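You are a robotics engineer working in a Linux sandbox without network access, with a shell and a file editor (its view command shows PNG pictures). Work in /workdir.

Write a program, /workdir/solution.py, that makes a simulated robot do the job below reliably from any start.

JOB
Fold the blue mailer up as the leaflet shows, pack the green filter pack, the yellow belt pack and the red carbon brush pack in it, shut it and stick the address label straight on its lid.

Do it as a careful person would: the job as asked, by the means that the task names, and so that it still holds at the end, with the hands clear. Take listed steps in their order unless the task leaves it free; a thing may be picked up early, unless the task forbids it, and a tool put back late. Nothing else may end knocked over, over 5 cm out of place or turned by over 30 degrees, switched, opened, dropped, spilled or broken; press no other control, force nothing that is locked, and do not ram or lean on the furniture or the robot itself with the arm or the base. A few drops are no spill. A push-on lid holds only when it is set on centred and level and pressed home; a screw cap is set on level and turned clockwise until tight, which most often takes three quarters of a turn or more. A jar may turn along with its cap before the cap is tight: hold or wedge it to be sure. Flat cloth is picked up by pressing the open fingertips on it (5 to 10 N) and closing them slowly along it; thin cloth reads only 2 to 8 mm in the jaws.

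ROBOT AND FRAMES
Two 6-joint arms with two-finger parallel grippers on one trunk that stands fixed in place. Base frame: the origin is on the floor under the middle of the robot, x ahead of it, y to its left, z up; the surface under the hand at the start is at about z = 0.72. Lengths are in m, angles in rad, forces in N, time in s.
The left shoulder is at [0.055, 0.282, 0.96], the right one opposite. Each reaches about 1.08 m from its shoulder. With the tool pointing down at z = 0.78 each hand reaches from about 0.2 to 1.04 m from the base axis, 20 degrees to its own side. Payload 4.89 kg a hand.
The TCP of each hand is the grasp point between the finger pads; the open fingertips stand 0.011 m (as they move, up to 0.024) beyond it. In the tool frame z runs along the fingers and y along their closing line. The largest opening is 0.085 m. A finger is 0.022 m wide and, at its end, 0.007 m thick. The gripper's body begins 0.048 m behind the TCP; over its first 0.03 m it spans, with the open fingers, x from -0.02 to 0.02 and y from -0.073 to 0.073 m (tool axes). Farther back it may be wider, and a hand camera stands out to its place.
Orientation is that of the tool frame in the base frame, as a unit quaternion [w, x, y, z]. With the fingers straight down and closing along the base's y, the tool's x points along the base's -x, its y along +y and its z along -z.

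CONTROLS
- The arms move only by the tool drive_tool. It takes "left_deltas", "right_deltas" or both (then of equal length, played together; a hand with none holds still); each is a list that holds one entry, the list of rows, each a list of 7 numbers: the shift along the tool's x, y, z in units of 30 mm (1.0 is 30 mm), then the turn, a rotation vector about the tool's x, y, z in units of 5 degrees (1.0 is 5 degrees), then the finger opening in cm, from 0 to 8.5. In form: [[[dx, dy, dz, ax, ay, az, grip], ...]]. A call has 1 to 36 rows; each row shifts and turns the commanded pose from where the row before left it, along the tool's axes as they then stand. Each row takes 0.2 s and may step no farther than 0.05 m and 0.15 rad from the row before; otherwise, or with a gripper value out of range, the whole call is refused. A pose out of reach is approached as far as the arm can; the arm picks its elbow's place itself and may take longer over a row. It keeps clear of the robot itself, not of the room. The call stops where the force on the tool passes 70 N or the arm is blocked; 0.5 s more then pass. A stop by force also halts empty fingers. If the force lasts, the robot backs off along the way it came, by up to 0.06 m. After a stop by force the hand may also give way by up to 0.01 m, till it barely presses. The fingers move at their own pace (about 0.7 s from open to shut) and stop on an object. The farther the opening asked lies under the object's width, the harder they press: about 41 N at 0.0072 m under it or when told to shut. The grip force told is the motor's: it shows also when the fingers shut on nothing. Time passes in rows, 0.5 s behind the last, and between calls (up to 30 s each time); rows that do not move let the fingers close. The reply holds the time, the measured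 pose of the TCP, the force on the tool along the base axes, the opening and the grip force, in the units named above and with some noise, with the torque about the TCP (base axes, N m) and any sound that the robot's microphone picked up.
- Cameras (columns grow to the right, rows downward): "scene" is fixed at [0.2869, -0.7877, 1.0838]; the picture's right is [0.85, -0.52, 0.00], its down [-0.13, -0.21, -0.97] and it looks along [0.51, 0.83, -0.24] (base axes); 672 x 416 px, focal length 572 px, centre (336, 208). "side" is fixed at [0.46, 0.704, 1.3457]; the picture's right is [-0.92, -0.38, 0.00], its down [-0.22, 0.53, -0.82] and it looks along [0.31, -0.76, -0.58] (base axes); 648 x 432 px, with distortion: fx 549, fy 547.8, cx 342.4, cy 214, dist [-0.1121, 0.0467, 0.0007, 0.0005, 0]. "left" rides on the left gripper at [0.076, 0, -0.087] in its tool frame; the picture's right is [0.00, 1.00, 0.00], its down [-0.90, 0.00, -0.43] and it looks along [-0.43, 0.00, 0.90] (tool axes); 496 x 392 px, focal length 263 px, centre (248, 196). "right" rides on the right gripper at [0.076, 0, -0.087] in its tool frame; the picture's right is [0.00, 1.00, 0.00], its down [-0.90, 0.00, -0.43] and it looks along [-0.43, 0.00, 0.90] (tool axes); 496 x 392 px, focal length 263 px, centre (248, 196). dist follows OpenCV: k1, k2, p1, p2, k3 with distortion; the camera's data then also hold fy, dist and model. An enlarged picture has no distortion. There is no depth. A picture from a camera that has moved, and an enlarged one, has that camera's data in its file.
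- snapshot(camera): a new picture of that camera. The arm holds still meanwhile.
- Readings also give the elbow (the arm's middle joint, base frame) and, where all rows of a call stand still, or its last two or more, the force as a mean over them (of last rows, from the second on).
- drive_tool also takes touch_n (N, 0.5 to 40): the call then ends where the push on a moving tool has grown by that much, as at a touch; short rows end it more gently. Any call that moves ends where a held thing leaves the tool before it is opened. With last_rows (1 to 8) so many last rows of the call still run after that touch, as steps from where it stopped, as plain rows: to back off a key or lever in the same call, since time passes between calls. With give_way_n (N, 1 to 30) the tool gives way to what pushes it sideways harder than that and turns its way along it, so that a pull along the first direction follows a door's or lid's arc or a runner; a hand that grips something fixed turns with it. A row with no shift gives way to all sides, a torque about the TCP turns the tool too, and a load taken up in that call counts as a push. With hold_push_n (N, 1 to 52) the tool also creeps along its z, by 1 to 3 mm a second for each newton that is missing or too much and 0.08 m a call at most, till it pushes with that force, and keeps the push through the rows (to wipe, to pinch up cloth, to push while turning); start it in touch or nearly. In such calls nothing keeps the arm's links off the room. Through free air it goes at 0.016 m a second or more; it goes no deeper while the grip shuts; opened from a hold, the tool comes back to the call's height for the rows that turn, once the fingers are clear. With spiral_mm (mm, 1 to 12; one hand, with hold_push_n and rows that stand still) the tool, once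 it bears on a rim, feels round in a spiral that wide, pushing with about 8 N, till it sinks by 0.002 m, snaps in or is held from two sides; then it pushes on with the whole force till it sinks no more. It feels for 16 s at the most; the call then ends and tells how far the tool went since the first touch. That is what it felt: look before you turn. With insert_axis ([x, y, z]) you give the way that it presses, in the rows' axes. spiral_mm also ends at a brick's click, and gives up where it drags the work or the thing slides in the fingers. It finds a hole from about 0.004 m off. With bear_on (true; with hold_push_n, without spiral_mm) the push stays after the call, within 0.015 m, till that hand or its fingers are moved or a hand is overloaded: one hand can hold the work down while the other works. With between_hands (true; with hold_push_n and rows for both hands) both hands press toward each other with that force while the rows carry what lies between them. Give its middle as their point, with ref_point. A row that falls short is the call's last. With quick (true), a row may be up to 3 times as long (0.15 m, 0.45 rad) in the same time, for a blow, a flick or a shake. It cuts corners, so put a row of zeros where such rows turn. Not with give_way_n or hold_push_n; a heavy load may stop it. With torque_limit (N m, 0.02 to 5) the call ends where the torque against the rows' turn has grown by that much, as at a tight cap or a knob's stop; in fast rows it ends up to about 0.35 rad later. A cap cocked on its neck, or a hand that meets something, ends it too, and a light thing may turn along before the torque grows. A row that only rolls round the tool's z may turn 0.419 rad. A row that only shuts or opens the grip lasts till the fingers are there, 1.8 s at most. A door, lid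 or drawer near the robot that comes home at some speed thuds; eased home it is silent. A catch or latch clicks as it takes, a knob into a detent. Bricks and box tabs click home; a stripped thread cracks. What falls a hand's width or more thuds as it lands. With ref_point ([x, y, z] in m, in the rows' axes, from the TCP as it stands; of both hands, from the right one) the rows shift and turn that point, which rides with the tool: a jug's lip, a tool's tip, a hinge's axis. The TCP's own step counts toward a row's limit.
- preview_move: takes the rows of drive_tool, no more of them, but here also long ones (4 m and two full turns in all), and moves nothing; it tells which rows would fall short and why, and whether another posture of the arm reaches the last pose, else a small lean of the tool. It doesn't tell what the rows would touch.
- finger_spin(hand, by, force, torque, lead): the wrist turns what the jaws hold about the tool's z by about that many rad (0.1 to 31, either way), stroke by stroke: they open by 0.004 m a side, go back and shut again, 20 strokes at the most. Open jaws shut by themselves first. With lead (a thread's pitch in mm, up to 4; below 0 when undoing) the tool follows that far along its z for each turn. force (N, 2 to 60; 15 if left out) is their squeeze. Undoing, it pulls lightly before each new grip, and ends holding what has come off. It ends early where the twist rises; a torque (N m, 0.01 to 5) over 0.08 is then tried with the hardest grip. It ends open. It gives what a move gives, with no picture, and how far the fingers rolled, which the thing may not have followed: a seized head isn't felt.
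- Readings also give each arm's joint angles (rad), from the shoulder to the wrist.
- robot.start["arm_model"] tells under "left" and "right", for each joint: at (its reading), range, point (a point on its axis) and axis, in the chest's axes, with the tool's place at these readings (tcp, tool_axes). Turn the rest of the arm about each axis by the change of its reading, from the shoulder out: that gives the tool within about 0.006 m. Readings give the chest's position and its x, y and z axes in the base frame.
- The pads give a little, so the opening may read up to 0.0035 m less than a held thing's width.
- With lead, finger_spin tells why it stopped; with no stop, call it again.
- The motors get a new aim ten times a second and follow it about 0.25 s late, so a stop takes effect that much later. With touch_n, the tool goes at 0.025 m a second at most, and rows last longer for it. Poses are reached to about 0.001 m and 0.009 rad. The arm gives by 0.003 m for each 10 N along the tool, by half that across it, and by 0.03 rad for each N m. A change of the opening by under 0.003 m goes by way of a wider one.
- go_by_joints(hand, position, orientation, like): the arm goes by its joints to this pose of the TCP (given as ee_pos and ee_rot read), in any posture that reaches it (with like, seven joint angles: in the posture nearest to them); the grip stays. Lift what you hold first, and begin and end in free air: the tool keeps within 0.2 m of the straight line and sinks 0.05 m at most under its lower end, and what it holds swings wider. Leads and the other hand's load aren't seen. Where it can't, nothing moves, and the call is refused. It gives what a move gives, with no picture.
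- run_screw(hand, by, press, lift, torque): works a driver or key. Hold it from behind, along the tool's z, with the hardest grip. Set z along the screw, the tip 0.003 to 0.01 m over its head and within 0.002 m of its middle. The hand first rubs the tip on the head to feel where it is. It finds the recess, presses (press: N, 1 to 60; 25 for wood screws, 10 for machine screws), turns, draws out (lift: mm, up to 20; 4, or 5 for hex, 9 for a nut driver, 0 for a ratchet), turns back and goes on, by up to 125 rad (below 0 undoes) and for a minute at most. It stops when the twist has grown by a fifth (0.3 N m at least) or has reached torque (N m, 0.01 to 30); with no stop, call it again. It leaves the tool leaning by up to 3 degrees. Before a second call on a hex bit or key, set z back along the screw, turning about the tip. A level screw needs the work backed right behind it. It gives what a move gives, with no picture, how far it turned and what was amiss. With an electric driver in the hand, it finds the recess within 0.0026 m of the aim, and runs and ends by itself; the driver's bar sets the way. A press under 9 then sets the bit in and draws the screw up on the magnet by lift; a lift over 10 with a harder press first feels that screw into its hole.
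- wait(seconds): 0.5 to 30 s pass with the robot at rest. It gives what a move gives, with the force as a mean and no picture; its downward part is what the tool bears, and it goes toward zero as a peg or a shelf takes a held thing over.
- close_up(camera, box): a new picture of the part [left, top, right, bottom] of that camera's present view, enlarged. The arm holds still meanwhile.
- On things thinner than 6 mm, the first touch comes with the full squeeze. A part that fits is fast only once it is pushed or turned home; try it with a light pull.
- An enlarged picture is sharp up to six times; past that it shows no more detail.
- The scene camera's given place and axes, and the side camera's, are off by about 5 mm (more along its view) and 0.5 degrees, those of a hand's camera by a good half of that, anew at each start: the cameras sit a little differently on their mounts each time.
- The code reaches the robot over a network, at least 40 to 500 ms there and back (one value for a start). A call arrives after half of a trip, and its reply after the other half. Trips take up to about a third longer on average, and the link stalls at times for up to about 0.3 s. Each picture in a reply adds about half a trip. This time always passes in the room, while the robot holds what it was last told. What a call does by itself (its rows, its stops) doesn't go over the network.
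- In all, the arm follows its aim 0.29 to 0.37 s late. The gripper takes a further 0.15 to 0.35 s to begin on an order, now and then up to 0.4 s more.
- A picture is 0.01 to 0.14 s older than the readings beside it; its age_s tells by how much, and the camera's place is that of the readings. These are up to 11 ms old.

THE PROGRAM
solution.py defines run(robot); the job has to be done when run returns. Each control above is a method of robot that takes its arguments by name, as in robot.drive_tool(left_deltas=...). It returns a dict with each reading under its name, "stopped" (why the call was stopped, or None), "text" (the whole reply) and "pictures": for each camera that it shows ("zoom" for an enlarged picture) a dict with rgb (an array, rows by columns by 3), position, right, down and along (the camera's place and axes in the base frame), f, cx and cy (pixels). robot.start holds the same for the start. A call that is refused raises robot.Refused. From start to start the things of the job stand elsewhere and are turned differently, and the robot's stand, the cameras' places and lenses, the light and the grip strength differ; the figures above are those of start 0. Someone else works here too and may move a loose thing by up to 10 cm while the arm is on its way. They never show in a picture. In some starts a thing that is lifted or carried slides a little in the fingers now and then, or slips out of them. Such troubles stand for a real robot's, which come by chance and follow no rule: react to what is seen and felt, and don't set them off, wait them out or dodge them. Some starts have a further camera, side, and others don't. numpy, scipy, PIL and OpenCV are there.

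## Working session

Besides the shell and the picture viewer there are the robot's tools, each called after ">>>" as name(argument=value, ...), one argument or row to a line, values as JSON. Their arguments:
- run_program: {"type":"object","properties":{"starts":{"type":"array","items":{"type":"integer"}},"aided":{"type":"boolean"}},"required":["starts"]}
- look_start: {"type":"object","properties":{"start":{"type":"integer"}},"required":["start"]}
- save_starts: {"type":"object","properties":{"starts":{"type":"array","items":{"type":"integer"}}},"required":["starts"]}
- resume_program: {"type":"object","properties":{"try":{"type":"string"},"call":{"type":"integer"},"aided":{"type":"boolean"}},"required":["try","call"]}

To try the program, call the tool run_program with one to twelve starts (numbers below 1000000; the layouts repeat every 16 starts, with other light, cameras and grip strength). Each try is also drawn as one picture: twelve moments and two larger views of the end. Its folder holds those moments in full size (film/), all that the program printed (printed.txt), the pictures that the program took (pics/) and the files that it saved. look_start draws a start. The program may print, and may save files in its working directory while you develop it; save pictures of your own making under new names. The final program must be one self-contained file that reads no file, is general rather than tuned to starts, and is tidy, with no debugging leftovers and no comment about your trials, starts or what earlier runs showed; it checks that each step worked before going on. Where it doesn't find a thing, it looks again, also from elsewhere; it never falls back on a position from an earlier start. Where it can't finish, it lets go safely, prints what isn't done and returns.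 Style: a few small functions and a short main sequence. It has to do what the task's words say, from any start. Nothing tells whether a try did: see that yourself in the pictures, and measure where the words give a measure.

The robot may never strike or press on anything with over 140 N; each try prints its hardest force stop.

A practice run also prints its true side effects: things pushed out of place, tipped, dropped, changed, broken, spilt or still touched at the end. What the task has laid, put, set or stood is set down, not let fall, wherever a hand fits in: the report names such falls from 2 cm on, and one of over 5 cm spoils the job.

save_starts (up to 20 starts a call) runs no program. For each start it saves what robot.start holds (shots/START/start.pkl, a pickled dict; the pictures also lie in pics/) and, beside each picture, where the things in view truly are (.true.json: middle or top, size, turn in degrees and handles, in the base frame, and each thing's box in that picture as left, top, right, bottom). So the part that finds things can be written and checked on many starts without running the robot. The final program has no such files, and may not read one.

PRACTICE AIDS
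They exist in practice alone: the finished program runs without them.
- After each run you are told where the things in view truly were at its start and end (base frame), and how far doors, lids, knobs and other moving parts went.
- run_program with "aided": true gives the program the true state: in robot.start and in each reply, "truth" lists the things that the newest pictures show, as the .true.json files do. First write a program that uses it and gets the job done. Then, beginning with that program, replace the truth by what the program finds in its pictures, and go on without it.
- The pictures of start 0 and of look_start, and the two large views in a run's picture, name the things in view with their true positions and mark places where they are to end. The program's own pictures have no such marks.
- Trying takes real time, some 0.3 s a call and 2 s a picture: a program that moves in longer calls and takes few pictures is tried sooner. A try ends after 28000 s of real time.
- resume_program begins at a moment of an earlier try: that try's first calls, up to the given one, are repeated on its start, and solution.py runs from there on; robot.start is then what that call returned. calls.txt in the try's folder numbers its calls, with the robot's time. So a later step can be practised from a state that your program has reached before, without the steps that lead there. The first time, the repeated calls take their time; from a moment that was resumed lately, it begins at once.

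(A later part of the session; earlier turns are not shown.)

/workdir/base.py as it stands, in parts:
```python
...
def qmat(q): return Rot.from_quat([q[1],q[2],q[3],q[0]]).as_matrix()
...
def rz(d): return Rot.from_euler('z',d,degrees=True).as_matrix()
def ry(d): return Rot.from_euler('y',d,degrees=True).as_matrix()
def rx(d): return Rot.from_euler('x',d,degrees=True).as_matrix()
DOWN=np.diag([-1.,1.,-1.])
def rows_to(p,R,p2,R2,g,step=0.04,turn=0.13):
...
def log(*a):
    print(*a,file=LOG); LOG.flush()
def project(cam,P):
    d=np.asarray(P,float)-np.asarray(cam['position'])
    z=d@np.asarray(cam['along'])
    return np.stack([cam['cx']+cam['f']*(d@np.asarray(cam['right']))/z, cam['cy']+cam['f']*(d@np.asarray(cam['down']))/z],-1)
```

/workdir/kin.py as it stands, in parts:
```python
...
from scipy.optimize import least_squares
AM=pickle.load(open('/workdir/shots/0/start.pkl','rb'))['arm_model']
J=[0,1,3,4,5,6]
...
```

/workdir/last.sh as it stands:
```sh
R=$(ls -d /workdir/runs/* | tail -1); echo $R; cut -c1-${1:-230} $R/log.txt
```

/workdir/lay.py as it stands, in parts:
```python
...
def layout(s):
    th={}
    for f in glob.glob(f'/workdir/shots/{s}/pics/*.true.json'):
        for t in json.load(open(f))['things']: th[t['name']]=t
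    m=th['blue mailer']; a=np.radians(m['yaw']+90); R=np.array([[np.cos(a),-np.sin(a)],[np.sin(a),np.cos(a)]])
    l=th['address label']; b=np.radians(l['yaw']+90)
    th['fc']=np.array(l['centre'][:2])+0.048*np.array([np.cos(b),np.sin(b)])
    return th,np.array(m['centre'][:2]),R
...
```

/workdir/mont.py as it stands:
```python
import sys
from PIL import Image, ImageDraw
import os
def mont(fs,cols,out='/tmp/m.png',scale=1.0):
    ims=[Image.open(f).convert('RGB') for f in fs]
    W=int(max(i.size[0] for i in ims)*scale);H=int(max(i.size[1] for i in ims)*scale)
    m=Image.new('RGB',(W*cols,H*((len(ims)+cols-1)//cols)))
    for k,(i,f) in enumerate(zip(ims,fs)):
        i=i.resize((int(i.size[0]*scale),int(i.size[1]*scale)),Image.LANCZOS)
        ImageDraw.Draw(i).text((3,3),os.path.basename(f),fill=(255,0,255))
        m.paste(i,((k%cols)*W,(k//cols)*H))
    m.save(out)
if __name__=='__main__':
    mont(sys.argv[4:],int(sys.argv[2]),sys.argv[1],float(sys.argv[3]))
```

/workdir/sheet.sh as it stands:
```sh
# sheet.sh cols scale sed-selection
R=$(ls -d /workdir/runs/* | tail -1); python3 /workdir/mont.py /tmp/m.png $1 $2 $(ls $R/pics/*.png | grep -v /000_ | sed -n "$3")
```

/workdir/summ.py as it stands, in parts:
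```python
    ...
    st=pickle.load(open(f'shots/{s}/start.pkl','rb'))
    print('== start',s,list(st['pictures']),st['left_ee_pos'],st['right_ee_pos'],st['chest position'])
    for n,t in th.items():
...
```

View /workdir/runs/013_start0/film.png

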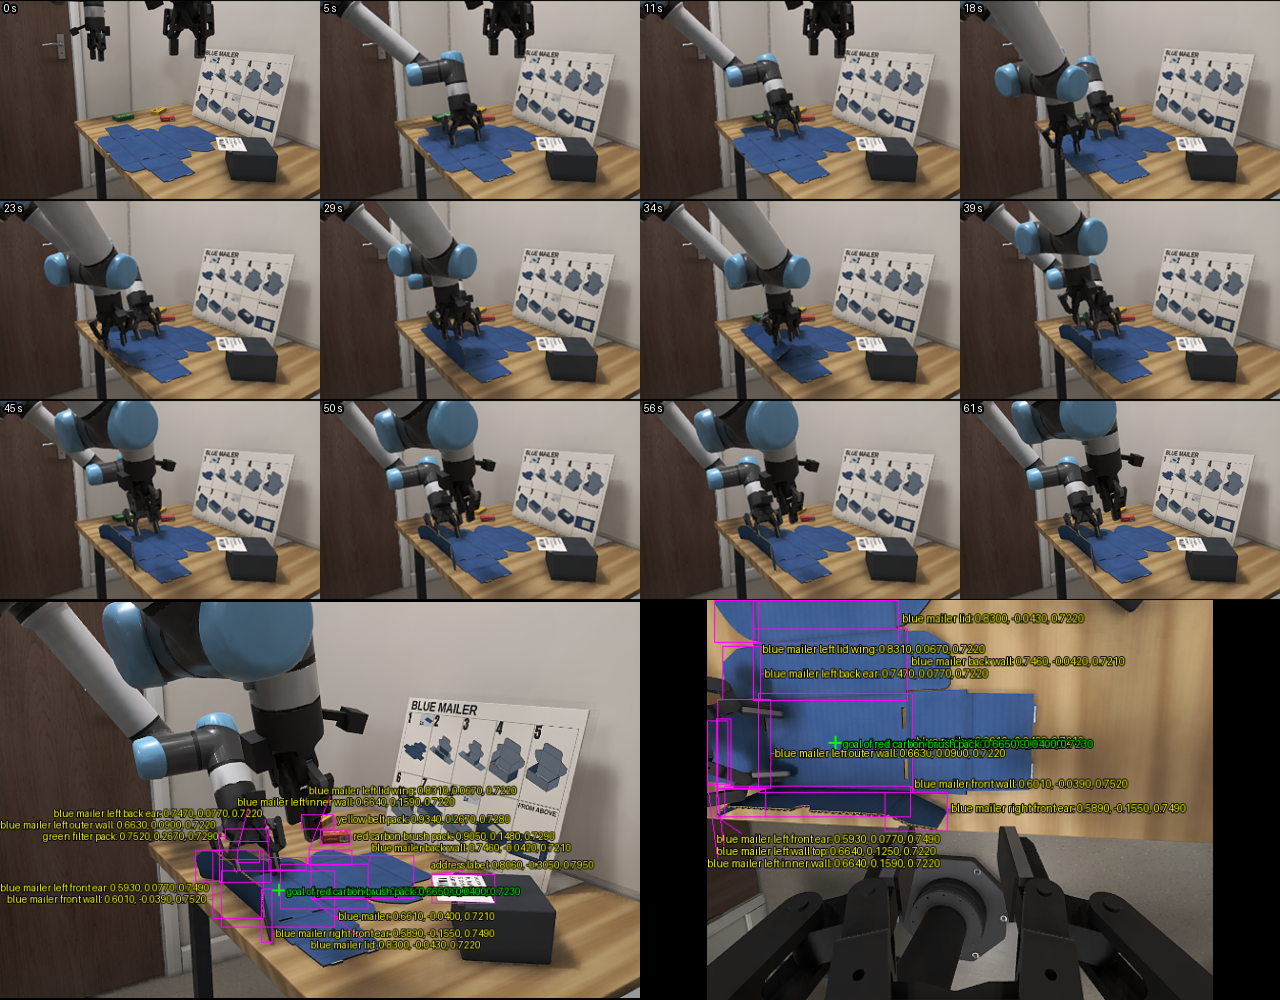

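```bash
cd /workdir && cat > dev.py <<'EOF'
exec(open('/workdir/base.py').read())
import time, glob
T0=time.time()
HANDS=('left','right')
def S(a): return np.sin(np.radians(a))
def C(a): return np.cos(np.radians(a))
def tipl(g):  # fingertip beyond TCP at opening g (cm)
    return np.interp(g,[0,2,4,6,8.5],[0.0238,0.0238,0.0224,0.019,0.0107])
def tool(az,tilt,roll=0):
    """fingers down, wrist leaning `tilt` deg toward azimuth az; roll = turn about vertical before leaning (0: closes along v, camera to the front; 90: closes along u, camera to the right)"""
    ax=rz(az)@np.array([0,1.,0])
    return Rot.from_rotvec(ax*np.radians(tilt)).as_matrix()@rz(roll)@DOWN
def lean(lu,lv,roll=0):
    """wrist leaning lu deg toward +u, then lv deg toward +v"""
    return rx(-lv)@ry(lu)@rz(roll)@DOWN
def pad(Rm,g,edge,side):
    return np.array(edge,float)-Rm[:,1]*side*g*5
class Dev:
    KEEP=('st','T','g','cmd','O','R','cam0','mem')
    def __init__(s,robot,src=None):
        s.r=robot; s.hist={}; s.mem={}
        if src:
            h=pickle.load(open(glob.glob(f'/workdir/runs/{src[0]:03d}*/state.pkl')[0],'rb'))
            s.__dict__.update(pickle.loads(h[src[1]])); s.n=src[1]; s.hist={k:v for k,v in h.items() if k<=s.n}; return
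        s.n=0; s.st=robot.start; s.T={}; s.g={h:8.5 for h in HANDS}
        s.cmd={h:s.meas(h) for h in HANDS}
        s.cam0={k:{**{a:b for a,b in c.items() if a!='rgb'},'shape':c['rgb'].shape[:2]} for k,c in robot.start['pictures'].items()}
        s.upd(robot.start); s.fit()
    def save(s):
        s.hist[s.n]=pickle.dumps({k:getattr(s,k) for k in s.KEEP})
        pickle.dump(s.hist,open('state.pkl','wb'))
    def call(s,name,**k):
        s.upd(getattr(s.r,name)(**k)); s.n+=1; s.save()
    def upd(s,st):
        if 't' in st: s.st={k:v for k,v in st.items() if k not in('pictures','truth','arm_model')}
        s.pics=st['pictures']
        for t in st.get('truth') or []: s.T[t['name']]=t; t['t']=s.st['t']
    def meas(s,h): return np.array(s.st[h+'_ee_pos']),qmat(s.st[h+'_ee_rot'])
    def W(s,p): return s.O+s.R@(np.array(p,float)/1000)
    def M(s,p): return s.R.T@(np.array(p)-s.O)*1000
    def tip(s,h):
        p,R=s.meas(h); return s.M(p+R[:,2]*tipl(s.st[h+'_finger_gap']*100))
    def aim(s,h):
        p,R=s.cmd[h]; return s.M(p+R[:,2]*tipl(s.g[h])),s.R.T@R,s.g[h]
    def F(s,h): return s.R.T@np.array(s.st[h+'_ft_force'])
    def rows(s,h,wps,step,turn):
        p,R=s.cmd[h]; g=s.g[h]; out=[]
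        for w in wps:
            tip,Rm=w[0],w[1]; g=w[2] if len(w)>2 and w[2] is not None else g
            R2=s.R@Rm; p2=s.W(tip)-R2[:,2]*tipl(g)
            out+=rows_to(p,R,p2,R2,g,w[3] if len(w)>3 else step,turn); p,R=p2,R2
        return out,(p,R),g
    def move(s,step=0.04,turn=0.13,pad=0,tag='skip',kw={},again=True,**hands):
        rows={};end={}
        for h,w in hands.items():
            if isinstance(w,tuple): w=[w]
            rows[h],end[h],s.g[h]=s.rows(h,w,step,turn)
        n=max(len(r) for r in rows.values())+pad
        for h in rows: rows[h]+=[[0,0,0,0,0,0,s.g[h]]]*(n-len(rows[h]))
        for i in range(0,n,36):
            s.call('drive_tool',**{h+'_deltas':[r[i:i+36]] for h,r in rows.items()},**kw)
            if s.st['stopped']: break
        if s.st['stopped'] and 'left the tool' in s.st['text'] and again:
            if 'row 1 ' not in s.st['stopped']: log('   (held thing left)',s.st['stopped'][:40])
            for h in rows: s.cmd[h]=s.meas(h)
            rest={}
            for h,w in hands.items():
                w=[w] if isinstance(w,tuple) else w
                k=int(s.st['stopped'].split('row ')[1].split()[0].strip(':,'))+i
                rest[h]=w[min(len(w)-1,int((k-1)*len(w)/max(1,n-pad))):]
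            return s.move(step,turn,pad,tag,kw,False,**rest)
        for h in rows: s.cmd[h]=s.meas(h) if s.st['stopped'] else end[h]
        s.save(); s.show(tag,list(rows))
        if 'out of reach' in s.st['text']:
            log(s.st['text'][-600:])
            if max(np.linalg.norm(s.cmd[h][0]-s.meas(h)[0]) for h in rows)>0.03: raise RuntimeError('reach')
    def show(s,tag,hs=HANDS):
        extra=[l for l in s.st['text'].split('\n') if not l.startswith(('t:','left_','right_','chest','left joints','right joints'))]
        if tag=='skip' and not extra: return
        log(f"#{s.n} t={s.st['t']} {tag}",*[f"{h[0].upper()} tip{np.round(s.tip(h),1)} F{np.round(s.F(h),1)} g{s.st[h+'_finger_gap']*1000:.1f}" for h in hs],*[e[:90] for e in extra])
    def wait(s,t):
        while t>0: s.call('wait',seconds=min(t,30)); t-=30
    def zoom(s,p=(40,0,30),half=0.13,cam='scene'):
        c=s.cam0[cam]
        P=s.W(p); u,v=project(c,P); k=half*c['f']/np.linalg.norm(P-c['position']); H,Wd=c['shape']
        b=[max(0,int(u-k*1.5)),max(0,int(v-k)),min(Wd,int(u+k*1.5)),min(H,int(v+k))]
        s.call('close_up',camera=cam,box=b)
    def snap(s,cam): s.call('snapshot',camera=cam)
    def look(s,tag='',p=(20,0,50),half=0.16,refit=True,cams=('scene','side')):
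        for c in cams: s.zoom(p,half,c) if c in('scene','side') else s.snap(c)
        m=s.T['blue mailer']; o=[]
        for n,t in s.T.items():
            if 'now' in t and s.st['t']-t['t']<0.01 and abs(t['now'])>2.5: o.append(''.join(w[0] for w in n.split()[2:]).upper().replace('LW','Wg' if 'wing' in n else 'LW')+f"={t['now']:.0f}")
        log(f'   #{s.n} ANG',tag,' '.join(sorted(o)),'| base',np.round(s.M(m['centre'])),m['yaw'],m['tilt'],f'real {time.time()-T0:.0f}')
        if refit: s.fit(); s.save()
    def fit(s):
        m=s.T['blue mailer']; A=[(0,0)];B=[m['centre'][:2]]; ys=[m['yaw']+90]
        for n,t in s.T.items():
            if s.st['t']-t['t']>0.01: continue
            k=n[12:]; sg=1 if 'left' in k else -1
            if 'outer wall' in k:
                A.append((0,sg*.0985));B.append(t['pivot'][:2]); ys.append(np.degrees(np.arctan2(sg*t['axis'][1],sg*t['axis'][0])))
        s.R=rz(np.mean(ys)); s.O=np.r_[np.mean(np.array(B)-np.array(A)@s.R[:2,:2].T,0),0.72]
    def now(s,n): return s.T['blue mailer '+n]['now']
    def hold(s,h,uv,R,g,F=30,z=60):
        z0=3+11*abs(R[2,0])+(g*5+6)*abs(R[2,1])
        s.move(**{h:[((*uv,z0+z),R,g),((*uv,z0+6),R,g),((*uv,z0-F/2.1),R,g,0.003)]},pad=1,tag='hold')
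    def rise(s,h,dz,**k):
        t,R,g=s.aim(h); s.move(**{h:(t+[0,0,dz],R)},**k)
EOF
cat > proto.py <<'EOF'
def drag(d,du):
    R=tool(90,20,90); d.hold('left',(20,0),R,8,F=9)
    d.move(left=((20+du,0,3+11*S(20)-4.3),R),step=0.008,pad=1); d.rise('left',30)
def front(d,top=142,dwell=0):
    RL=tool(90,35,90); RR=tool(180,7,90); g=4
    d.hold('left',(62,35),RL,6.5,F=35,z=20)
    P=lambda u,z: (pad(RR,g,(u,-35,z),1),RR,g)
    d.move(right=[P(-124,60),P(-124,8)])
    d.move(right=[P(-124,-1),P(-108,-1)],step=0.004,pad=1,tag='push')
    def at(a):
        pre=np.interp(a,[0,30,60,90,120],[9,10,6,3,1]); r=np.interp(a,[0,45,90],[63,63,48]); 
        return P(-53.7-r*C(a)-1.5*S(a)+pre,r*S(a)+np.interp(a,[0,90,180],[-1,1.5,3]))
    d.move(right=[at(x) for x in np.linspace(0,top,25)[1:]],step=0.01,pad=2,tag=f'front')
    d.look(p=(-40,0,30),half=0.09,refit=False,cams=('scene',))
    d.wait(dwell)
    d.move(right=[at(x) for x in np.linspace(top,70,10)]); d.rise('right',50)
    d.look(refit=False,cams=('scene',))
BR=lean(7,-8,90)
def backP(u,z): return (pad(BR,4,(u,-112,z),-1),BR,4)
def back_at(a):
    pre=np.interp(a,[0,20,50,90],[6,7,4,0]); r=np.interp(a,[0,40,80],[155.5,152,135]); 
    return backP(53.7+r*C(a)+1.5*S(a)-pre,r*S(a)+np.interp(a,[0,90,180],[0.5,1.5,3]))
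def back1(d):
    d.move(right=((60,-200,130),BR,4))
    d.rise('left',90)
    d.hold('left',(-5,20),lean(0,0,0),8,F=35,z=80)
    d.move(right=[backP(219,100),backP(219,8)])
    d.move(right=[backP(219,0.5),backP(203,0.5)],step=0.004,pad=1,tag='push')
    for a,b in ((0,10),(10,24),(24,60)):
        d.move(right=[back_at(x) for x in np.linspace(a,b,int((b-a)/2)+1)[1:]],step=0.01,pad=2,tag=f'back {b}')
        d.look(p=(80,0,60),half=0.15,refit=False,cams=('scene',))
EOF
cat > solution.py <<'EOF'
exec(open('/workdir/dev.py').read()); exec(open('/workdir/proto.py').read())
def run(robot):
    d=Dev(robot)
    drag(d,-30); d.look(cams=('scene',))
    front(d,dwell=90); back1(d)
EOF
```

```text
(no output)
```

>>> run_program(
  starts=[0],
  aided=true,
)

```text
start 0: the program ran to its end; ended at 144 s after 27 calls; force stops 1, the hardest at 70 N; side effects: spares mailer is still touched; picture: runs/014_start0/film.png
truly, at the start (base frame, m): blue mailer middle [0.676, -0.041, 0.721], turned -92.0 degrees; green filter pack middle [0.752, 0.267, 0.729], turned -176.0 degrees; blue mailer inside top [0.68, -0.041, 0.723], turned -92.0 degrees; yellow belt pack middle [0.934, 0.267, 0.728], turned 32.0 degrees; red carbon brush pack middle [0.905, 0.148, 0.729], turned -23.0 degrees; address label middle [0.806, -0.305, 0.795], turned -128.0 degrees; blue mailer left inner wall middle [0.684, 0.158, 0.721], turned to 0.0 degrees (shut 90.0, open 0.0); blue mailer left wall top middle [0.683, 0.124, 0.721], turned to 0.0 degrees (shut 90.0, open 0.0); blue mailer left outer wall middle [0.682, 0.089, 0.721], turned to -0.0 degrees (shut 90.0, open 0.0); blue mailer left front ear middle [0.597, 0.081, 0.721], turned to -0.0 degrees (shut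 90.0, open 0.0); blue mailer right inner wall middle [0.667, -0.239, 0.721], turned to 0.0 degrees (shut 90.0, open 0.0); blue mailer right wall top middle [0.669, -0.205, 0.721], turned to 0.0 degrees (shut 90.0, open 0.0); blue mailer left back ear middle [0.765, 0.074, 0.721], turned to 0.0 degrees (shut 90.0, open 0.0); label feeder middle [0.844, -0.335, 0.757], turned -128.0 degrees; blue mailer right outer wall middle [0.67, -0.17, 0.721], turned to -0.0 degrees (shut 90.0, open 0.0); blue mailer right front ear middle [0.587, -0.155, 0.721], turned to -0.0 degrees (shut 90.0, open 0.0)
truly, at the end (base frame, m): blue mailer middle [0.661, -0.038, 0.721], turned -92.0 degrees; green filter pack middle [0.752, 0.267, 0.729], turned -176.0 degrees; blue mailer inside top [0.665, -0.038, 0.723], turned -92.0 degrees; yellow belt pack middle [0.934, 0.267, 0.728], turned 32.0 degrees; red carbon brush pack middle [0.905, 0.148, 0.729], turned -23.0 degrees; address label middle [0.806, -0.305, 0.795], turned -128.0 degrees; blue mailer front wall middle [0.577, -0.036, 0.722], turned to 0.8 degrees (shut 90.0, open 0.0); blue mailer back wall middle [0.746, -0.041, 0.722], turned to 0.0 degrees (shut 90.0, open 0.0); blue mailer left outer wall middle [0.665, 0.092, 0.722], turned to 0.1 degrees (shut 90.0, open 0.0); blue mailer left front ear middle [0.581, 0.083, 0.722], turned to 0.1 degrees (shut 90.0, open 0.0); blue mailer left back ear middle [0.749, 0.077, 0.722], turned to 0.1 degrees (shut 90.0, open 0.0); blue mailer left wall top middle [0.667, 0.126, 0.722], turned to -0.1 degrees (shut 90.0, open 0.0); blue mailer right back ear middle [0.741, -0.159, 0.722], turned to 0.3 degrees (shut 90.0, open 0.0); blue mailer right outer wall middle [0.657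, -0.168, 0.722], turned to 0.1 degrees (shut 90.0, open 0.0); blue mailer right front ear middle [0.574, -0.154, 0.722], turned to 0.0 degrees (shut 90.0, open 0.0); blue mailer right lid wing middle [0.826, -0.154, 0.722], turned to 0.0 degrees (shut 90.0, open 0.0)
truly, parts that move: blue mailer left inner wall turns from 90 (shut) to 0 (open) degrees: 0 at the start, 0 to 0 on the way, 0 at the end; blue mailer left wall top turns from 90 (shut) to 0 (open) degrees: 0 at the start, -0.1 to 0 on the way, -0.1 at the end; blue mailer left outer wall turns from 90 (shut) to 0 (open) degrees: -0 at the start, -0 to 0.5 on the way, 0.1 at the end; blue mailer left front ear turns from 90 (shut) to 0 (open) degrees: -0 at the start, -0 to 0.1 on the way, 0.1 at the end; blue mailer right inner wall turns from 90 (shut) to 0 (open) degrees: 0 at the start, 0 to 0 on the way, -0 at the end; blue mailer right wall top turns from 90 (shut) to 0 (open) degrees: 0 at the start, -0.1 to 0 on the way, -0.1 at the end; blue mailer left back ear turns from 90 (shut) to 0 (open) degrees: 0 at the start, 0 to 0.1 on the way, 0.1 at the end; blue mailer right outer wall turns from 90 (shut) to 0 (open) degrees: -0 at the start, -0 to 0.4 on the way, 0.1 at the end
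```

```bash
cd /workdir && ./last.sh 260; ./sheet.sh 3 0.6 '1,6p'
```

```text
/workdir/runs/014_start0
#1 t=4.7 hold L tip[19.4 -0.2  6.8] F[-2.5 -1.5  8.6] g81.4
   #5 ANG   | base [-18.   1.   2.] -92.0 0 real 12
#6 t=12.4 hold L tip[63.6 35.4  8.7] F[-4.5  1.  33.5] g67.1
#8 t=18.4 push R tip[-92.1 -35.3   1. ] F[-0.2  0.3  0.8] g39.8 stops so far: 1, the hardest at 70 N stopped in row 8 (left hand): the force on the tool passed its limit at 70 N (the readings
#9 t=24.3 front R tip[  3.3 -35.2  34.6] F[ 0.4  0.8 -0.2] g39.8 stops so far: 1, the hardest at 70 N
   #10 ANG   | base [ 6. -1.  1.] -91.0 0 real 38
#14 t=119.1 skip R tip[-49.5 -35.3  54.8] F[-0.3  0.3  0.3] g39.8 stops so far: 1, the hardest at 70 N
#15 t=120.2 skip R tip[-51.  -35.2 103.9] F[-0.5 -0.1 -0.7] g39.5 stops so far: 1, the hardest at 70 N
   #16 ANG   | base [ 5. -1.  1.] -91.0 0 real 149
#17 t=122.3 skip R tip[  58.5 -200.4  130.8] F[-0.2 -0.3 -0.2] g40.0 stops so far: 1, the hardest at 70 N
#18 t=123.6 skip L tip[64.8 35.8 97.4] F[-0.1  0.5  0.1] g64.2 stops so far: 1, the hardest at 70 N
#19 t=129.1 hold L tip[-1.7 20.6  3.2] F[-1.3  0.3  4.4] g80.7 stops so far: 1, the hardest at 70 N
#20 t=131.4 skip R tip[ 198.5 -113.8   11.4] F[-0.5 -0.1  0.5] g40.0 stops so far: 1, the hardest at 70 N
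#21 t=133.7 push R tip[ 183.6 -113.5    6.2] F[ 3.4 -2.   3.3] g40.6 stops so far: 1, the hardest at 70 N
#22 t=135.8 back 10 R tip[ 179.6 -112.    31.3] F[0.9 0.5 0.4] g39.7 stops so far: 1, the hardest at 70 N
   #23 ANG   | base [3. 1. 1.] -92.0 0 real 171
#24 t=138.5 back 24 R tip[ 167.  -112.2   65.8] F[ 0.4 -0.5 -0.7] g39.7 stops so far: 1, the hardest at 70 N
   #25 ANG   | base [3. 1. 1.] -92.0 0 real 177
#26 t=143.3 back 60 R tip[ 102.9 -112.1  129.2] F[0.3 0.4 0.5] g39.7 stops so far: 1, the hardest at 70 N
   #27 ANG   | base [3. 1. 1.] -92.0 0 real 188
```

View /tmp/m.png

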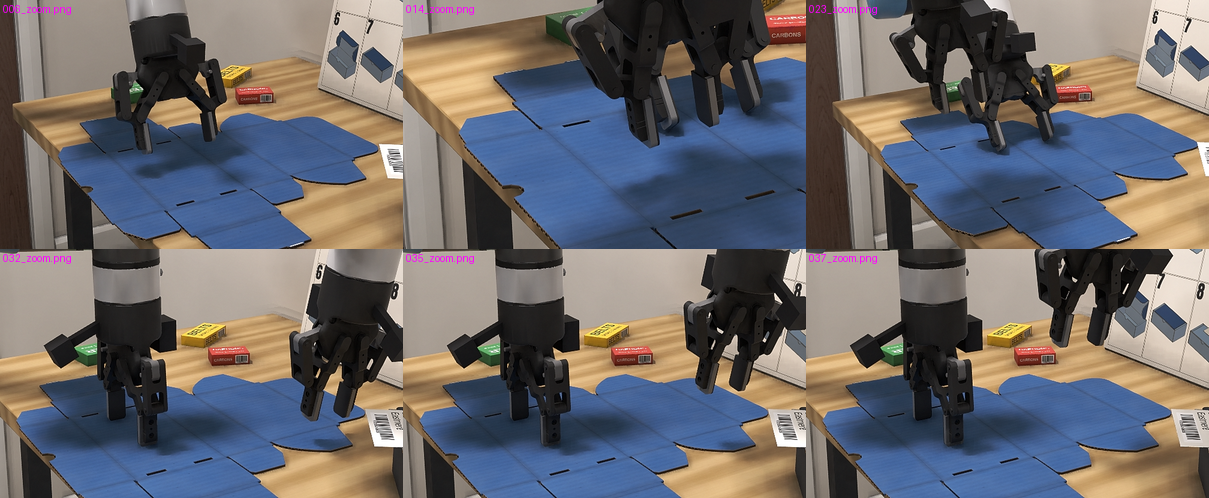

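```bash
cd /workdir && cat > solution.py <<'EOF'
exec(open('/workdir/dev.py').read()); exec(open('/workdir/proto.py').read())
def run(robot):
    d=Dev(robot,(14,7))
    d.show('start')
    RR=tool(180,7,90); g=4
    P=lambda u,z: (pad(RR,g,(u,-35,z),1),RR,g)
    for u in (-124,-120,-116,-112,-108):
        d.move(right=[P(u,-1)],step=0.004,pad=1); d.show('push')
        if d.st['stopped']: log(d.st['text']); break
EOF
```

```text
(no output)
```

>>> resume_program(
  try="014_start0",
  call=7,
  aided=true,
)

```text
start 0: the program ran to its end; ended at 22 s after 5 calls; force stops 0; side effects: spares mailer is still touched; spares mailer front is still touched; spares mailer back is still touched; picture: runs/015_start0/film.png
truly, at the start (base frame, m): blue mailer middle [0.676, -0.041, 0.721], turned -92.0 degrees; green filter pack middle [0.752, 0.267, 0.729], turned -176.0 degrees; blue mailer inside top [0.68, -0.041, 0.723], turned -92.0 degrees; yellow belt pack middle [0.934, 0.267, 0.728], turned 32.0 degrees; red carbon brush pack middle [0.905, 0.148, 0.729], turned -23.0 degrees; address label middle [0.806, -0.305, 0.795], turned -128.0 degrees; blue mailer left inner wall middle [0.684, 0.158, 0.721], turned to 0.0 degrees (shut 90.0, open 0.0); blue mailer left wall top middle [0.683, 0.124, 0.721], turned to 0.0 degrees (shut 90.0, open 0.0); blue mailer left outer wall middle [0.682, 0.089, 0.721], turned to -0.0 degrees (shut 90.0, open 0.0); blue mailer left front ear middle [0.597, 0.081, 0.721], turned to -0.0 degrees (shut 90.0, open 0.0); blue mailer right inner wall middle [0.667, -0.239, 0.721], turned to 0.0 degrees (shut 90.0, open 0.0); blue mailer right wall top middle [0.669, -0.205, 0.721], turned to 0.0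 degrees (shut 90.0, open 0.0); blue mailer left back ear middle [0.765, 0.074, 0.721], turned to 0.0 degrees (shut 90.0, open 0.0); label feeder middle [0.844, -0.335, 0.757], turned -128.0 degrees; blue mailer right outer wall middle [0.67, -0.17, 0.721], turned to -0.0 degrees (shut 90.0, open 0.0); blue mailer right front ear middle [0.587, -0.155, 0.721], turned to -0.0 degrees (shut 90.0, open 0.0)
truly, at the end (base frame, m): blue mailer middle [0.659, -0.039, 0.721], turned -92.0 degrees; green filter pack middle [0.752, 0.267, 0.729], turned -176.0 degrees; blue mailer inside top [0.663, -0.04, 0.723], turned -92.0 degrees; yellow belt pack middle [0.934, 0.267, 0.728], turned 32.0 degrees; red carbon brush pack middle [0.905, 0.148, 0.729], turned -23.0 degrees; address label middle [0.806, -0.305, 0.795], turned -128.0 degrees; blue mailer front wall middle [0.574, -0.037, 0.721], turned to -0.0 degrees (shut 90.0, open 0.0); blue mailer back wall middle [0.744, -0.042, 0.721], turned to 0.0 degrees (shut 90.0, open 0.0); blue mailer left back ear middle [0.746, 0.076, 0.722], turned to 0.1 degrees (shut 90.0, open 0.0); blue mailer right front ear middle [0.572, -0.155, 0.722], turned to 0.0 degrees (shut 90.0, open 0.0); blue mailer left outer wall middle [0.663, 0.09, 0.722], turned to 0.8 degrees (shut 90.0, open 0.0); blue mailer lid middle [0.827, -0.045, 0.722], turned to 0.1 degrees (shut 90.0, open 0.0); blue mailer left lid wing middle [0.831, 0.065, 0.722], turned to 0.1 degrees (shut 90.0, open 0.0); blue mailer left wall top middle [0.664, 0.125, 0.722], turned to -0.0 degrees (shut 90.0, open 0.0); blue mailer right outer wall middle [0.655, -0.169, 0.722], turned to 0.2 degrees (shut 90.0, open 0.0); blue mailer left front ear middle [0.579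, 0.082, 0.722], turned to 0.1 degrees (shut 90.0, open 0.0)
truly, parts that move: blue mailer left inner wall turns from 90 (shut) to 0 (open) degrees: 0 at the start, 0 to 0 on the way, 0 at the end; blue mailer left wall top turns from 90 (shut) to 0 (open) degrees: 0 at the start, 0 to 0 on the way, -0 at the end; blue mailer left outer wall turns from 90 (shut) to 0 (open) degrees: -0 at the start, -0 to 0.8 on the way, 0.8 at the end; blue mailer left front ear turns from 90 (shut) to 0 (open) degrees: -0 at the start, -0 to 0.1 on the way, 0.1 at the end; blue mailer right inner wall turns from 90 (shut) to 0 (open) degrees: 0 at the start, 0 to 0 on the way, 0 at the end; blue mailer right wall top turns from 90 (shut) to 0 (open) degrees: 0 at the start, 0 to 0 on the way, 0 at the end; blue mailer left back ear turns from 90 (shut) to 0 (open) degrees: 0 at the start, 0 to 0.1 on the way, 0.1 at the end; blue mailer right outer wall turns from 90 (shut) to 0 (open) degrees: -0 at the start, -0 to 0.2 on the way, 0.2 at the end
```

```bash
cd /workdir && ./last.sh 400; python3 -c "
import pickle
h=pickle.load(open('runs/014_start0/state.pkl','rb')); print(pickle.loads(h[8])['st']['text'])"
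```

```text
/workdir/runs/015_start0
#7 t=16.1 start L tip[63.7 35.5  8.7] F[-2.6  1.2 33.5] g67.5 R tip[-105.1  -34.7   11.7] F[0.2 0.6 0. ] g39.8
#8 t=17.6 push L tip[64.  35.5  8.8] F[-4.3  0.8 33.1] g67.8 R tip[-104.6  -34.9    2.2] F[ 0.3 -1.1 -0.1] g39.5
#9 t=18.7 push L tip[64.  35.5  8.8] F[-4.7 -0.2 33.2] g67.8 R tip[-101.3  -34.3    1.6] F[ 0.6 -0.4  0.4] g39.8
#10 t=19.8 push L tip[64.  35.5  8.8] F[-4.4 -0.1 34.5] g67.8 R tip[-97.  -34.4   2.5] F[ 0.6 -0.7  0.1] g39.8
#11 t=20.9 push L tip[64.  35.5  8.9] F[-4.2  0.1 33.7] g67.8 R tip[-95.8 -33.8   1.7] F[-5.2  1.8  0. ] g40.1
#12 t=22.0 push L tip[64.5 35.7  8.8] F[-1.8  1.2 32.4] g67.8 R tip[-94.  -34.9   1.6] F[-10.   -2.4   2. ] g41.0
t: 18.4
left_ee_pos: [0.7252, 0.0043, 0.7435]
left_ee_rot: [-0.218, -0.662, 0.685, -0.212]
left_ft_force: [0.1, 1.7, 4.1]
left_ft_torque: [0.07, 0.05, -0.01]
left_finger_gap: 0.0648
left_gripper_force: 1.3
left_joint angles: [0.204, 0.934, 0.0, 1.447, 2.503, 0.963, 1.778]
left_elbow: [0.3927, 0.3427, 1.2126]
right_ee_pos: [0.5619, -0.0707, 0.7433]
right_ee_rot: [0.037, -0.693, 0.719, -0.038]
right_ft_force: [-0.2, 0.3, 0.8]
right_ft_torque: [-0.01, 0.0, 0.01]
right_finger_gap: 0.0398
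right_gripper_force: 0.5
right_joint angles: [0.407, 0.648, 0.0, 1.899, 2.642, 1.616, -1.131]
right_elbow: [0.2934, -0.3123, 1.2983]
right joints allow a turn about the tool's z of: [4.189, -1.92]
chest position: [-0.0, 0.0001, 0.9598]
chest axes: [[1.0, 0.0, 0.0002], [0.0, 1.0, 0.0], [-0.0002, 0.0, 1.0]]
stops so far: 1, the hardest at 70 N
stopped in row 8 (left hand): the force on the tool passed its limit at 70 N (the readings are from after the stop); the commanded pose is now the measured one
```

```bash
cd /workdir && python3 - <<'EOF'
s=open('dev.py').read()
s=s.replace("""        for h in rows: s.cmd[h]=s.meas(h) if s.st['stopped'] else end[h]
""","""        for h in rows: s.cmd[h]=s.meas(h) if s.st['stopped'] else end[h]
        if s.st['stopped'] and 'passed its limit' in s.st['stopped']:
            for h in HANDS: s.cmd[h]=s.meas(h)
            s.save(); s.show(tag); raise RuntimeError('force')
""")
s=s.replace("""'left joints','right joints'))]
        if tag""","""'left joints','right joints','stops so far'))]
        if tag""")
open('dev.py','w').write(s)
s=open('proto.py').read()
s=s.replace("BR=lean(7,-8,90)","BR=lean(7,0,90)").replace("F=35","F=27").replace("[0.5,1.5,3]","[-1,1.5,3]").replace("backP(219,0.5),backP(203,0.5)","backP(219,-1),backP(203,-1)")
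open('proto.py','w').write(s)
EOF
cat > solution.py <<'EOF'
exec(open('/workdir/dev.py').read()); exec(open('/workdir/proto.py').read())
def run(robot):
    d=Dev(robot,(14,5))
    front(d,dwell=90); back1(d)
EOF
```

```text
(no output)
```

>>> resume_program(
  try="014_start0",
  call=5,
  aided=true,
)

```text
start 0: the program ran to its end; ended at 145 s after 23 calls; force stops 0; side effects: spares mailer is still touched; picture: runs/016_start0/film.png
truly, at the start (base frame, m): blue mailer middle [0.676, -0.041, 0.721], turned -92.0 degrees; green filter pack middle [0.752, 0.267, 0.729], turned -176.0 degrees; blue mailer inside top [0.68, -0.041, 0.723], turned -92.0 degrees; yellow belt pack middle [0.934, 0.267, 0.728], turned 32.0 degrees; red carbon brush pack middle [0.905, 0.148, 0.729], turned -23.0 degrees; address label middle [0.806, -0.305, 0.795], turned -128.0 degrees; blue mailer left inner wall middle [0.684, 0.158, 0.721], turned to 0.0 degrees (shut 90.0, open 0.0); blue mailer left wall top middle [0.683, 0.124, 0.721], turned to 0.0 degrees (shut 90.0, open 0.0); blue mailer left outer wall middle [0.682, 0.089, 0.721], turned to -0.0 degrees (shut 90.0, open 0.0); blue mailer left front ear middle [0.597, 0.081, 0.721], turned to -0.0 degrees (shut 90.0, open 0.0); blue mailer right inner wall middle [0.667, -0.239, 0.721], turned to 0.0 degrees (shut 90.0, open 0.0); blue mailer right wall top middle [0.669, -0.205, 0.721], turned to 0.0 degrees (shut 90.0, open 0.0); blue mailer left back ear middle [0.765, 0.074, 0.721], turned to 0.0 degrees (shut 90.0, open 0.0); label feeder middle [0.844, -0.335, 0.757], turned -128.0 degrees; blue mailer right outer wall middle [0.67, -0.17, 0.721], turned to -0.0 degrees (shut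 90.0, open 0.0); blue mailer right front ear middle [0.587, -0.155, 0.721], turned to -0.0 degrees (shut 90.0, open 0.0)
truly, at the end (base frame, m): blue mailer middle [0.66, -0.039, 0.721], turned -93.0 degrees; green filter pack middle [0.752, 0.267, 0.729], turned -176.0 degrees; blue mailer inside top [0.664, -0.039, 0.723], turned -93.0 degrees; yellow belt pack middle [0.934, 0.267, 0.728], turned 32.0 degrees; red carbon brush pack middle [0.905, 0.148, 0.729], turned -23.0 degrees; address label middle [0.806, -0.305, 0.795], turned -128.0 degrees; blue mailer front wall middle [0.576, -0.036, 0.726], turned to 8.3 degrees (shut 90.0, open 0.0); blue mailer back wall middle [0.745, -0.043, 0.721], turned to 0.0 degrees (shut 90.0, open 0.0); blue mailer left outer wall middle [0.666, 0.091, 0.722], turned to 0.2 degrees (shut 90.0, open 0.0); blue mailer left front ear middle [0.582, 0.083, 0.726], turned to 0.0 degrees (shut 90.0, open 0.0); blue mailer left back ear middle [0.749, 0.075, 0.722], turned to 0.1 degrees (shut 90.0, open 0.0); blue mailer left wall top middle [0.667, 0.125, 0.722], turned to -0.1 degrees (shut 90.0, open 0.0); blue mailer right back ear middle [0.738, -0.161, 0.722], turned to 0.3 degrees (shut 90.0, open 0.0); blue mailer right outer wall middle [0.654, -0.169, 0.722], turned to 0.8 degrees (shut 90.0, open 0.0); blue mailer right lid wing middle [0.823, -0.157, 0.727], turned to -0.5 degrees (shut 90.0, open 0.0); blue mailer right front ear middle [0.571, -0.154, 0.726], turned to 0.0 degrees (shut 90.0, open 0.0)
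truly, parts that move: blue mailer left inner wall turns from 90 (shut) to 0 (open) degrees: 0 at the start, 0 to 0 on the way, 0 at the end; blue mailer left wall top turns from 90 (shut) to 0 (open) degrees: 0 at the start, -0.1 to 0 on the way, -0.1 at the end; blue mailer left outer wall turns from 90 (shut) to 0 (open) degrees: -0 at the start, -0 to 0.8 on the way, 0.2 at the end; blue mailer left front ear turns from 90 (shut) to 0 (open) degrees: -0 at the start, -0 to -0 on the way, 0 at the end; blue mailer right inner wall turns from 90 (shut) to 0 (open) degrees: 0 at the start, 0 to 0 on the way, -0 at the end; blue mailer right wall top turns from 90 (shut) to 0 (open) degrees: 0 at the start, 0 to 0 on the way, -0 at the end; blue mailer left back ear turns from 90 (shut) to 0 (open) degrees: 0 at the start, 0 to 0.1 on the way, 0.1 at the end; blue mailer right outer wall turns from 90 (shut) to 0 (open) degrees: -0 at the start, -0 to 0.8 on the way, 0.8 at the end
```

```bash
cd /workdir && ./last.sh 260; ./sheet.sh 3 0.6 '1,6p'
```

```text
/workdir/runs/016_start0
#6 t=11.7 hold L tip[63.5 34.9  8.8] F[-3.5 -1.8 25.1] g67.1
#8 t=17.7 push R tip[-91.6 -35.3   1.4] F[-10.2  -2.9   1.6] g41.6
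#9 t=23.6 front R tip[  3.8 -35.1  34.7] F[ 0.5  0.  -0.5] g39.8
   #10 ANG  FW=8 | base [5. 0. 1.] -91.0 0 real 37
   #16 ANG  FW=8 | base [5. 0. 1.] -91.0 0 real 174
   (held thing left) stopped in row 3 (left hand): the held t
#20 t=130.6 hold L tip[-5.6 19.6  2.6] F[-7.   1.4 26.6] g83.0
#22 t=135.2 push R tip[ 187.9 -115.     3. ] F[15.9 -6.5  0.6] g42.1
#23 t=137.2 back 10 R tip[ 184.1 -115.1   30.8] F[14.3 -6.5  1.9] g42.1
   #24 ANG  BW=5 FW=8 L=8 RWg=5 | base [2. 0. 1.] -93.0 0 real 208
#25 t=139.9 back 24 R tip[ 170.4 -114.9   66.4] F[ 8.3 -5.1  1.9] g41.2
   #26 ANG  BW=10 FW=8 L=22 RWg=12 | base [2. 0. 1.] -93.0 0 real 215
#27 t=144.8 back 60 R tip[ 103.2 -111.1  126.2] F[-0.7  0.5  0.1] g40.4
   #28 ANG  FW=8 | base [2. 0. 1.] -93.0 0 real 226
```

View /tmp/m.png

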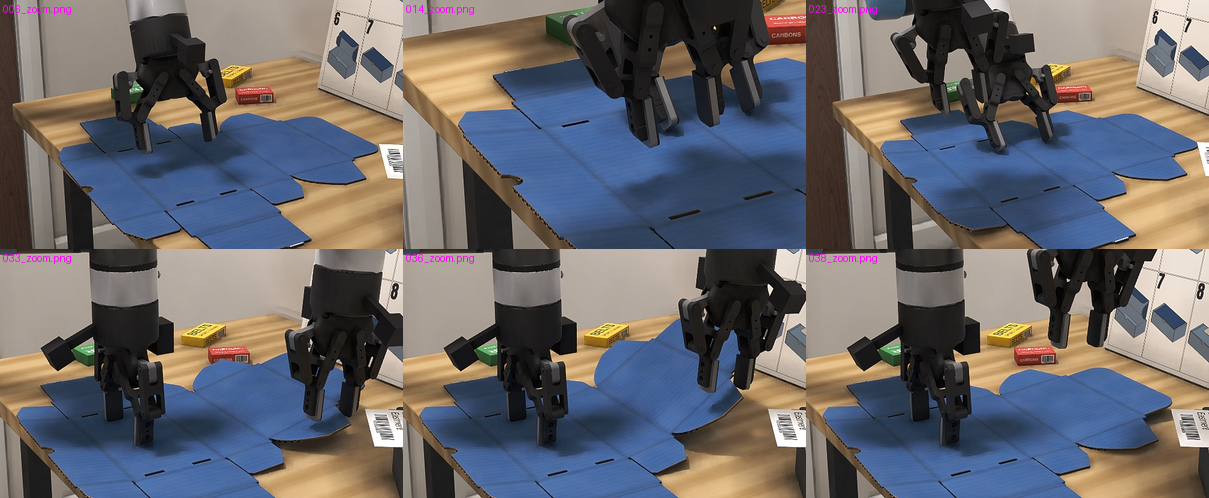

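```bash
cd /workdir && cat >> proto.py <<'EOF'
def flift(d,h,hinge,az,r,P,angs,R,side,g=4,z0=-1,look=(),rowdeg=1.5,lp=None):
    """friction lift: hinge point (u,v), outward azimuth, radius of the edge"""
    n=np.array([C(az),S(az),0]); H=np.array([*hinge,0.]); Z=np.array([0,0,1.])
    at=lambda a,rr:(pad(R,g,H+n*(rr*C(a)+(1.5-z0)*S(a))+Z*(1.5+rr*S(a)-(1.5-z0)*C(a)),side),R,g)
    up=lambda w,dz:(w[0]+Z*dz,R,g)
    d.move(**{h:[up(at(0,r+8),50),up(at(0,r+8),8),(*at(0,r+8),0.004)]},pad=2,tag='down')
    F0=d.F(h); rr=r-P/1.5
    d.move(**{h:at(0,rr)},step=0.003,pad=3,tag='push'); a0=0
    for a in angs:
        F=d.F(h); rad=F@(n*C(a0)+Z*S(a0)); tan=-F@(Z*C(a0)-n*S(a0))
        log(f'      a={a0} rr={rr:.1f} radial {rad:.1f} tangential {tan:.1f}')
        if a0 and rad<1: log('   lost'); return False
        rr-=np.clip((P-rad)/1.5,-6,6)
        d.move(**{h:[at(x,rr) for x in np.linspace(a0,a,int(np.ceil((a-a0)/rowdeg))+1)]},step=0.01,pad=3,tag=f'lift {a}'); a0=a
        if a in look: d.look(p=lp,half=0.12,refit=False,cams=('scene',))
    return True
EOF
cat > solution.py <<'EOF'
exec(open('/workdir/dev.py').read()); exec(open('/workdir/proto.py').read())
def run(robot):
    d=Dev(robot,(14,5))
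    RL=tool(90,35,90); RR=tool(180,7,90)
    d.hold('left',(62,20),RL,6.5,F=27,z=20)
    flift(d,'right',(-53.7,-35),180,63,12,[4,8,12,16,20,25,30,40,50],RR,1,z0=0.3,look=(20,50),lp=(-60,0,20))
    d.rise('right',60); d.look(refit=False,cams=('scene',))
    d.move(right=((60,-200,130),BR,4))
    d.rise('left',90)
    d.hold('left',(-5,20),lean(0,0,0),8,F=27,z=60)
    d.look(cams=('scene',))
    flift(d,'right',(53.7,-112),0,155.5,5,[3,6,10,15,20,25,30,35,40,50],BR,-1,z0=0,look=(10,20,30,40,50),rowdeg=1,lp=(130,-40,40))
EOF
```

```text
(no output)
```

>>> resume_program(
  try="014_start0",
  call=5,
  aided=true,
)

```text
start 0: the program ran to its end; ended at 60 s after 24 calls; force stops 0; side effects: spares mailer is still touched; picture: runs/017_start0/film.png
truly, at the start (base frame, m): blue mailer middle [0.676, -0.041, 0.721], turned -92.0 degrees; green filter pack middle [0.752, 0.267, 0.729], turned -176.0 degrees; blue mailer inside top [0.68, -0.041, 0.723], turned -92.0 degrees; yellow belt pack middle [0.934, 0.267, 0.728], turned 32.0 degrees; red carbon brush pack middle [0.905, 0.148, 0.729], turned -23.0 degrees; address label middle [0.806, -0.305, 0.795], turned -128.0 degrees; blue mailer left inner wall middle [0.684, 0.158, 0.721], turned to 0.0 degrees (shut 90.0, open 0.0); blue mailer left wall top middle [0.683, 0.124, 0.721], turned to 0.0 degrees (shut 90.0, open 0.0); blue mailer left outer wall middle [0.682, 0.089, 0.721], turned to -0.0 degrees (shut 90.0, open 0.0); blue mailer left front ear middle [0.597, 0.081, 0.721], turned to -0.0 degrees (shut 90.0, open 0.0); blue mailer right inner wall middle [0.667, -0.239, 0.721], turned to 0.0 degrees (shut 90.0, open 0.0); blue mailer right wall top middle [0.669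, -0.205, 0.721], turned to 0.0 degrees (shut 90.0, open 0.0); blue mailer left back ear middle [0.765, 0.074, 0.721], turned to 0.0 degrees (shut 90.0, open 0.0); label feeder middle [0.844, -0.335, 0.757], turned -128.0 degrees; blue mailer right outer wall middle [0.67, -0.17, 0.721], turned to -0.0 degrees (shut 90.0, open 0.0); blue mailer right front ear middle [0.587, -0.155, 0.721], turned to -0.0 degrees (shut 90.0, open 0.0)
truly, at the end (base frame, m): blue mailer middle [0.664, -0.039, 0.721], turned -91.0 degrees; green filter pack middle [0.752, 0.267, 0.729], turned -176.0 degrees; blue mailer inside top [0.668, -0.039, 0.723], turned -91.0 degrees; yellow belt pack middle [0.934, 0.267, 0.728], turned 32.0 degrees; red carbon brush pack middle [0.905, 0.148, 0.729], turned -23.0 degrees; address label middle [0.806, -0.305, 0.795], turned -128.0 degrees; blue mailer right lid wing middle [0.83, -0.153, 0.722], turned to -0.0 degrees (shut 90.0, open 0.0); blue mailer front wall middle [0.58, -0.037, 0.73], turned to 15.2 degrees (shut 90.0, open 0.0); blue mailer back wall middle [0.749, -0.041, 0.722], turned to 0.0 degrees (shut 90.0, open 0.0); blue mailer right back ear middle [0.745, -0.159, 0.722], turned to 0.3 degrees (shut 90.0, open 0.0); blue mailer left outer wall middle [0.667, 0.091, 0.722], turned to 0.3 degrees (shut 90.0, open 0.0); blue mailer lid middle [0.832, -0.043, 0.722], turned to -0.1 degrees (shut 90.0, open 0.0); blue mailer left front ear middle [0.584, 0.081, 0.729], turned to 0.0 degrees (shut 90.0, open 0.0); blue mailer tuck flap middle [0.912, -0.044, 0.722], turned to 0.0 degrees (shut 90.0, open 0.0); blue mailer left back ear middle [0.75, 0.078, 0.722], turned to 0.2 degrees (shut 90.0, open 0.0); blue mailer left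 wall top middle [0.667, 0.126, 0.722], turned to -0.1 degrees (shut 90.0, open 0.0)
truly, parts that move: blue mailer left inner wall turns from 90 (shut) to 0 (open) degrees: 0 at the start, 0 to 0 on the way, 0 at the end; blue mailer left wall top turns from 90 (shut) to 0 (open) degrees: 0 at the start, -0.1 to 0 on the way, -0.1 at the end; blue mailer left outer wall turns from 90 (shut) to 0 (open) degrees: -0 at the start, -0 to 0.7 on the way, 0.3 at the end; blue mailer left front ear turns from 90 (shut) to 0 (open) degrees: -0 at the start, -0 to -0 on the way, 0 at the end; blue mailer right inner wall turns from 90 (shut) to 0 (open) degrees: 0 at the start, 0 to 0 on the way, -0 at the end; blue mailer right wall top turns from 90 (shut) to 0 (open) degrees: 0 at the start, 0 to 0 on the way, -0 at the end; blue mailer left back ear turns from 90 (shut) to 0 (open) degrees: 0 at the start, 0 to 0.2 on the way, 0.2 at the end; blue mailer right outer wall turns from 90 (shut) to 0 (open) degrees: -0 at the start, -0 to 0.3 on the way, 0.1 at the end
```

```bash
cd /workdir && ./last.sh 200; ./sheet.sh 3 0.6 '2,10p'
```

```text
/workdir/runs/017_start0
#6 t=11.7 hold L tip[63.1 19.7  8.9] F[-4.  -1.5 25.2] g67.1
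#7 t=16.2 down R tip[-104.4  -34.1    3.1] F[-0.5  0.6 -0.4] g40.2
#8 t=18.7 push R tip[-92.7 -34.9   3.3] F[-9.6 -3.   1.9] g41.5
      a=0 rr=55.0 radial 9.6 tangential -1.9
#9 t=20.8 lift 4 R tip[-91.3 -35.2   5.5] F[-10.3  -2.7  -0.3] g41.5
      a=4 rr=53.4 radial 10.3 tangential 1.0
#10 t=22.9 lift 8 R tip[-90.2 -35.3   9. ] F[-10.2  -3.4  -0.7] g41.5
      a=8 rr=52.2 radial 10.0 tangential 2.1
#11 t=25.0 lift 12 R tip[-88.6 -35.3  11.4] F[-11.5  -1.5  -1.2] g41.5
      a=12 rr=50.9 radial 11.0 tangential 3.6
#12 t=27.1 lift 16 R tip[-87.4 -35.5  15.6] F[-11.1  -0.1  -0.9] g41.5
      a=16 rr=50.3 radial 10.4 tangential 3.9
#13 t=29.2 lift 20 R tip[-86.  -35.2  18.7] F[-12.9  -3.6  -1. ] g42.3
   #14 ANG  FW=14 | base [6. 0. 2.] -91.0 0 real 56
      a=20 rr=49.2 radial 11.8 tangential 5.3
#15 t=31.7 lift 25 R tip[-84.6 -35.5  22.1] F[-12.4  -3.3   1.3] g42.3
      a=25 rr=49.0 radial 11.8 tangential 4.1
#16 t=34.0 lift 30 R tip[-82.5 -35.8  25.9] F[-14.9  -3.5   0.6] g42.3
      a=30 rr=48.9 radial 13.2 tangential 6.9
#17 t=36.9 lift 40 R tip[-78.  -35.5  35. ] F[-12.6  -1.9   2.6] g41.5
      a=40 rr=49.7 radial 11.4 tangential 6.1
#18 t=39.8 lift 50 R tip[-72.1 -35.5  42.7] F[-14.2  -3.4   7.2] g42.0
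   #19 ANG  FW=39 | base [7. 0. 1.] -91.0 0 real 76
   #21 ANG  FW=15 | base [7. 0. 1.] -91.0 0 real 79
   (held thing left) stopped in row 3 (left hand): the held t
#25 t=51.6 hold L tip[-4.6 19.6  2.6] F[-8.6  1.9 28.7] g82.7
   #26 ANG  FW=15 | base [5. 0. 1.] -91.0 0 real 96
#27 t=55.7 down R tip[ 194.9 -110.7    4.2] F[0.1 0.9 0.4] g40.0
#28 t=57.8 push R tip[ 184.9 -110.8    5.4] F[2.6 1.1 4.2] g40.4
      a=0 rr=152.2 radial 2.6 tangential -4.2
#29 t=59.9 lift 3 R tip[ 181.8 -110.9   11.4] F[-1.   0.7  0.7] g39.9
      a=3 rr=150.6 radial -1.0 tangential -0.8
   lost
```

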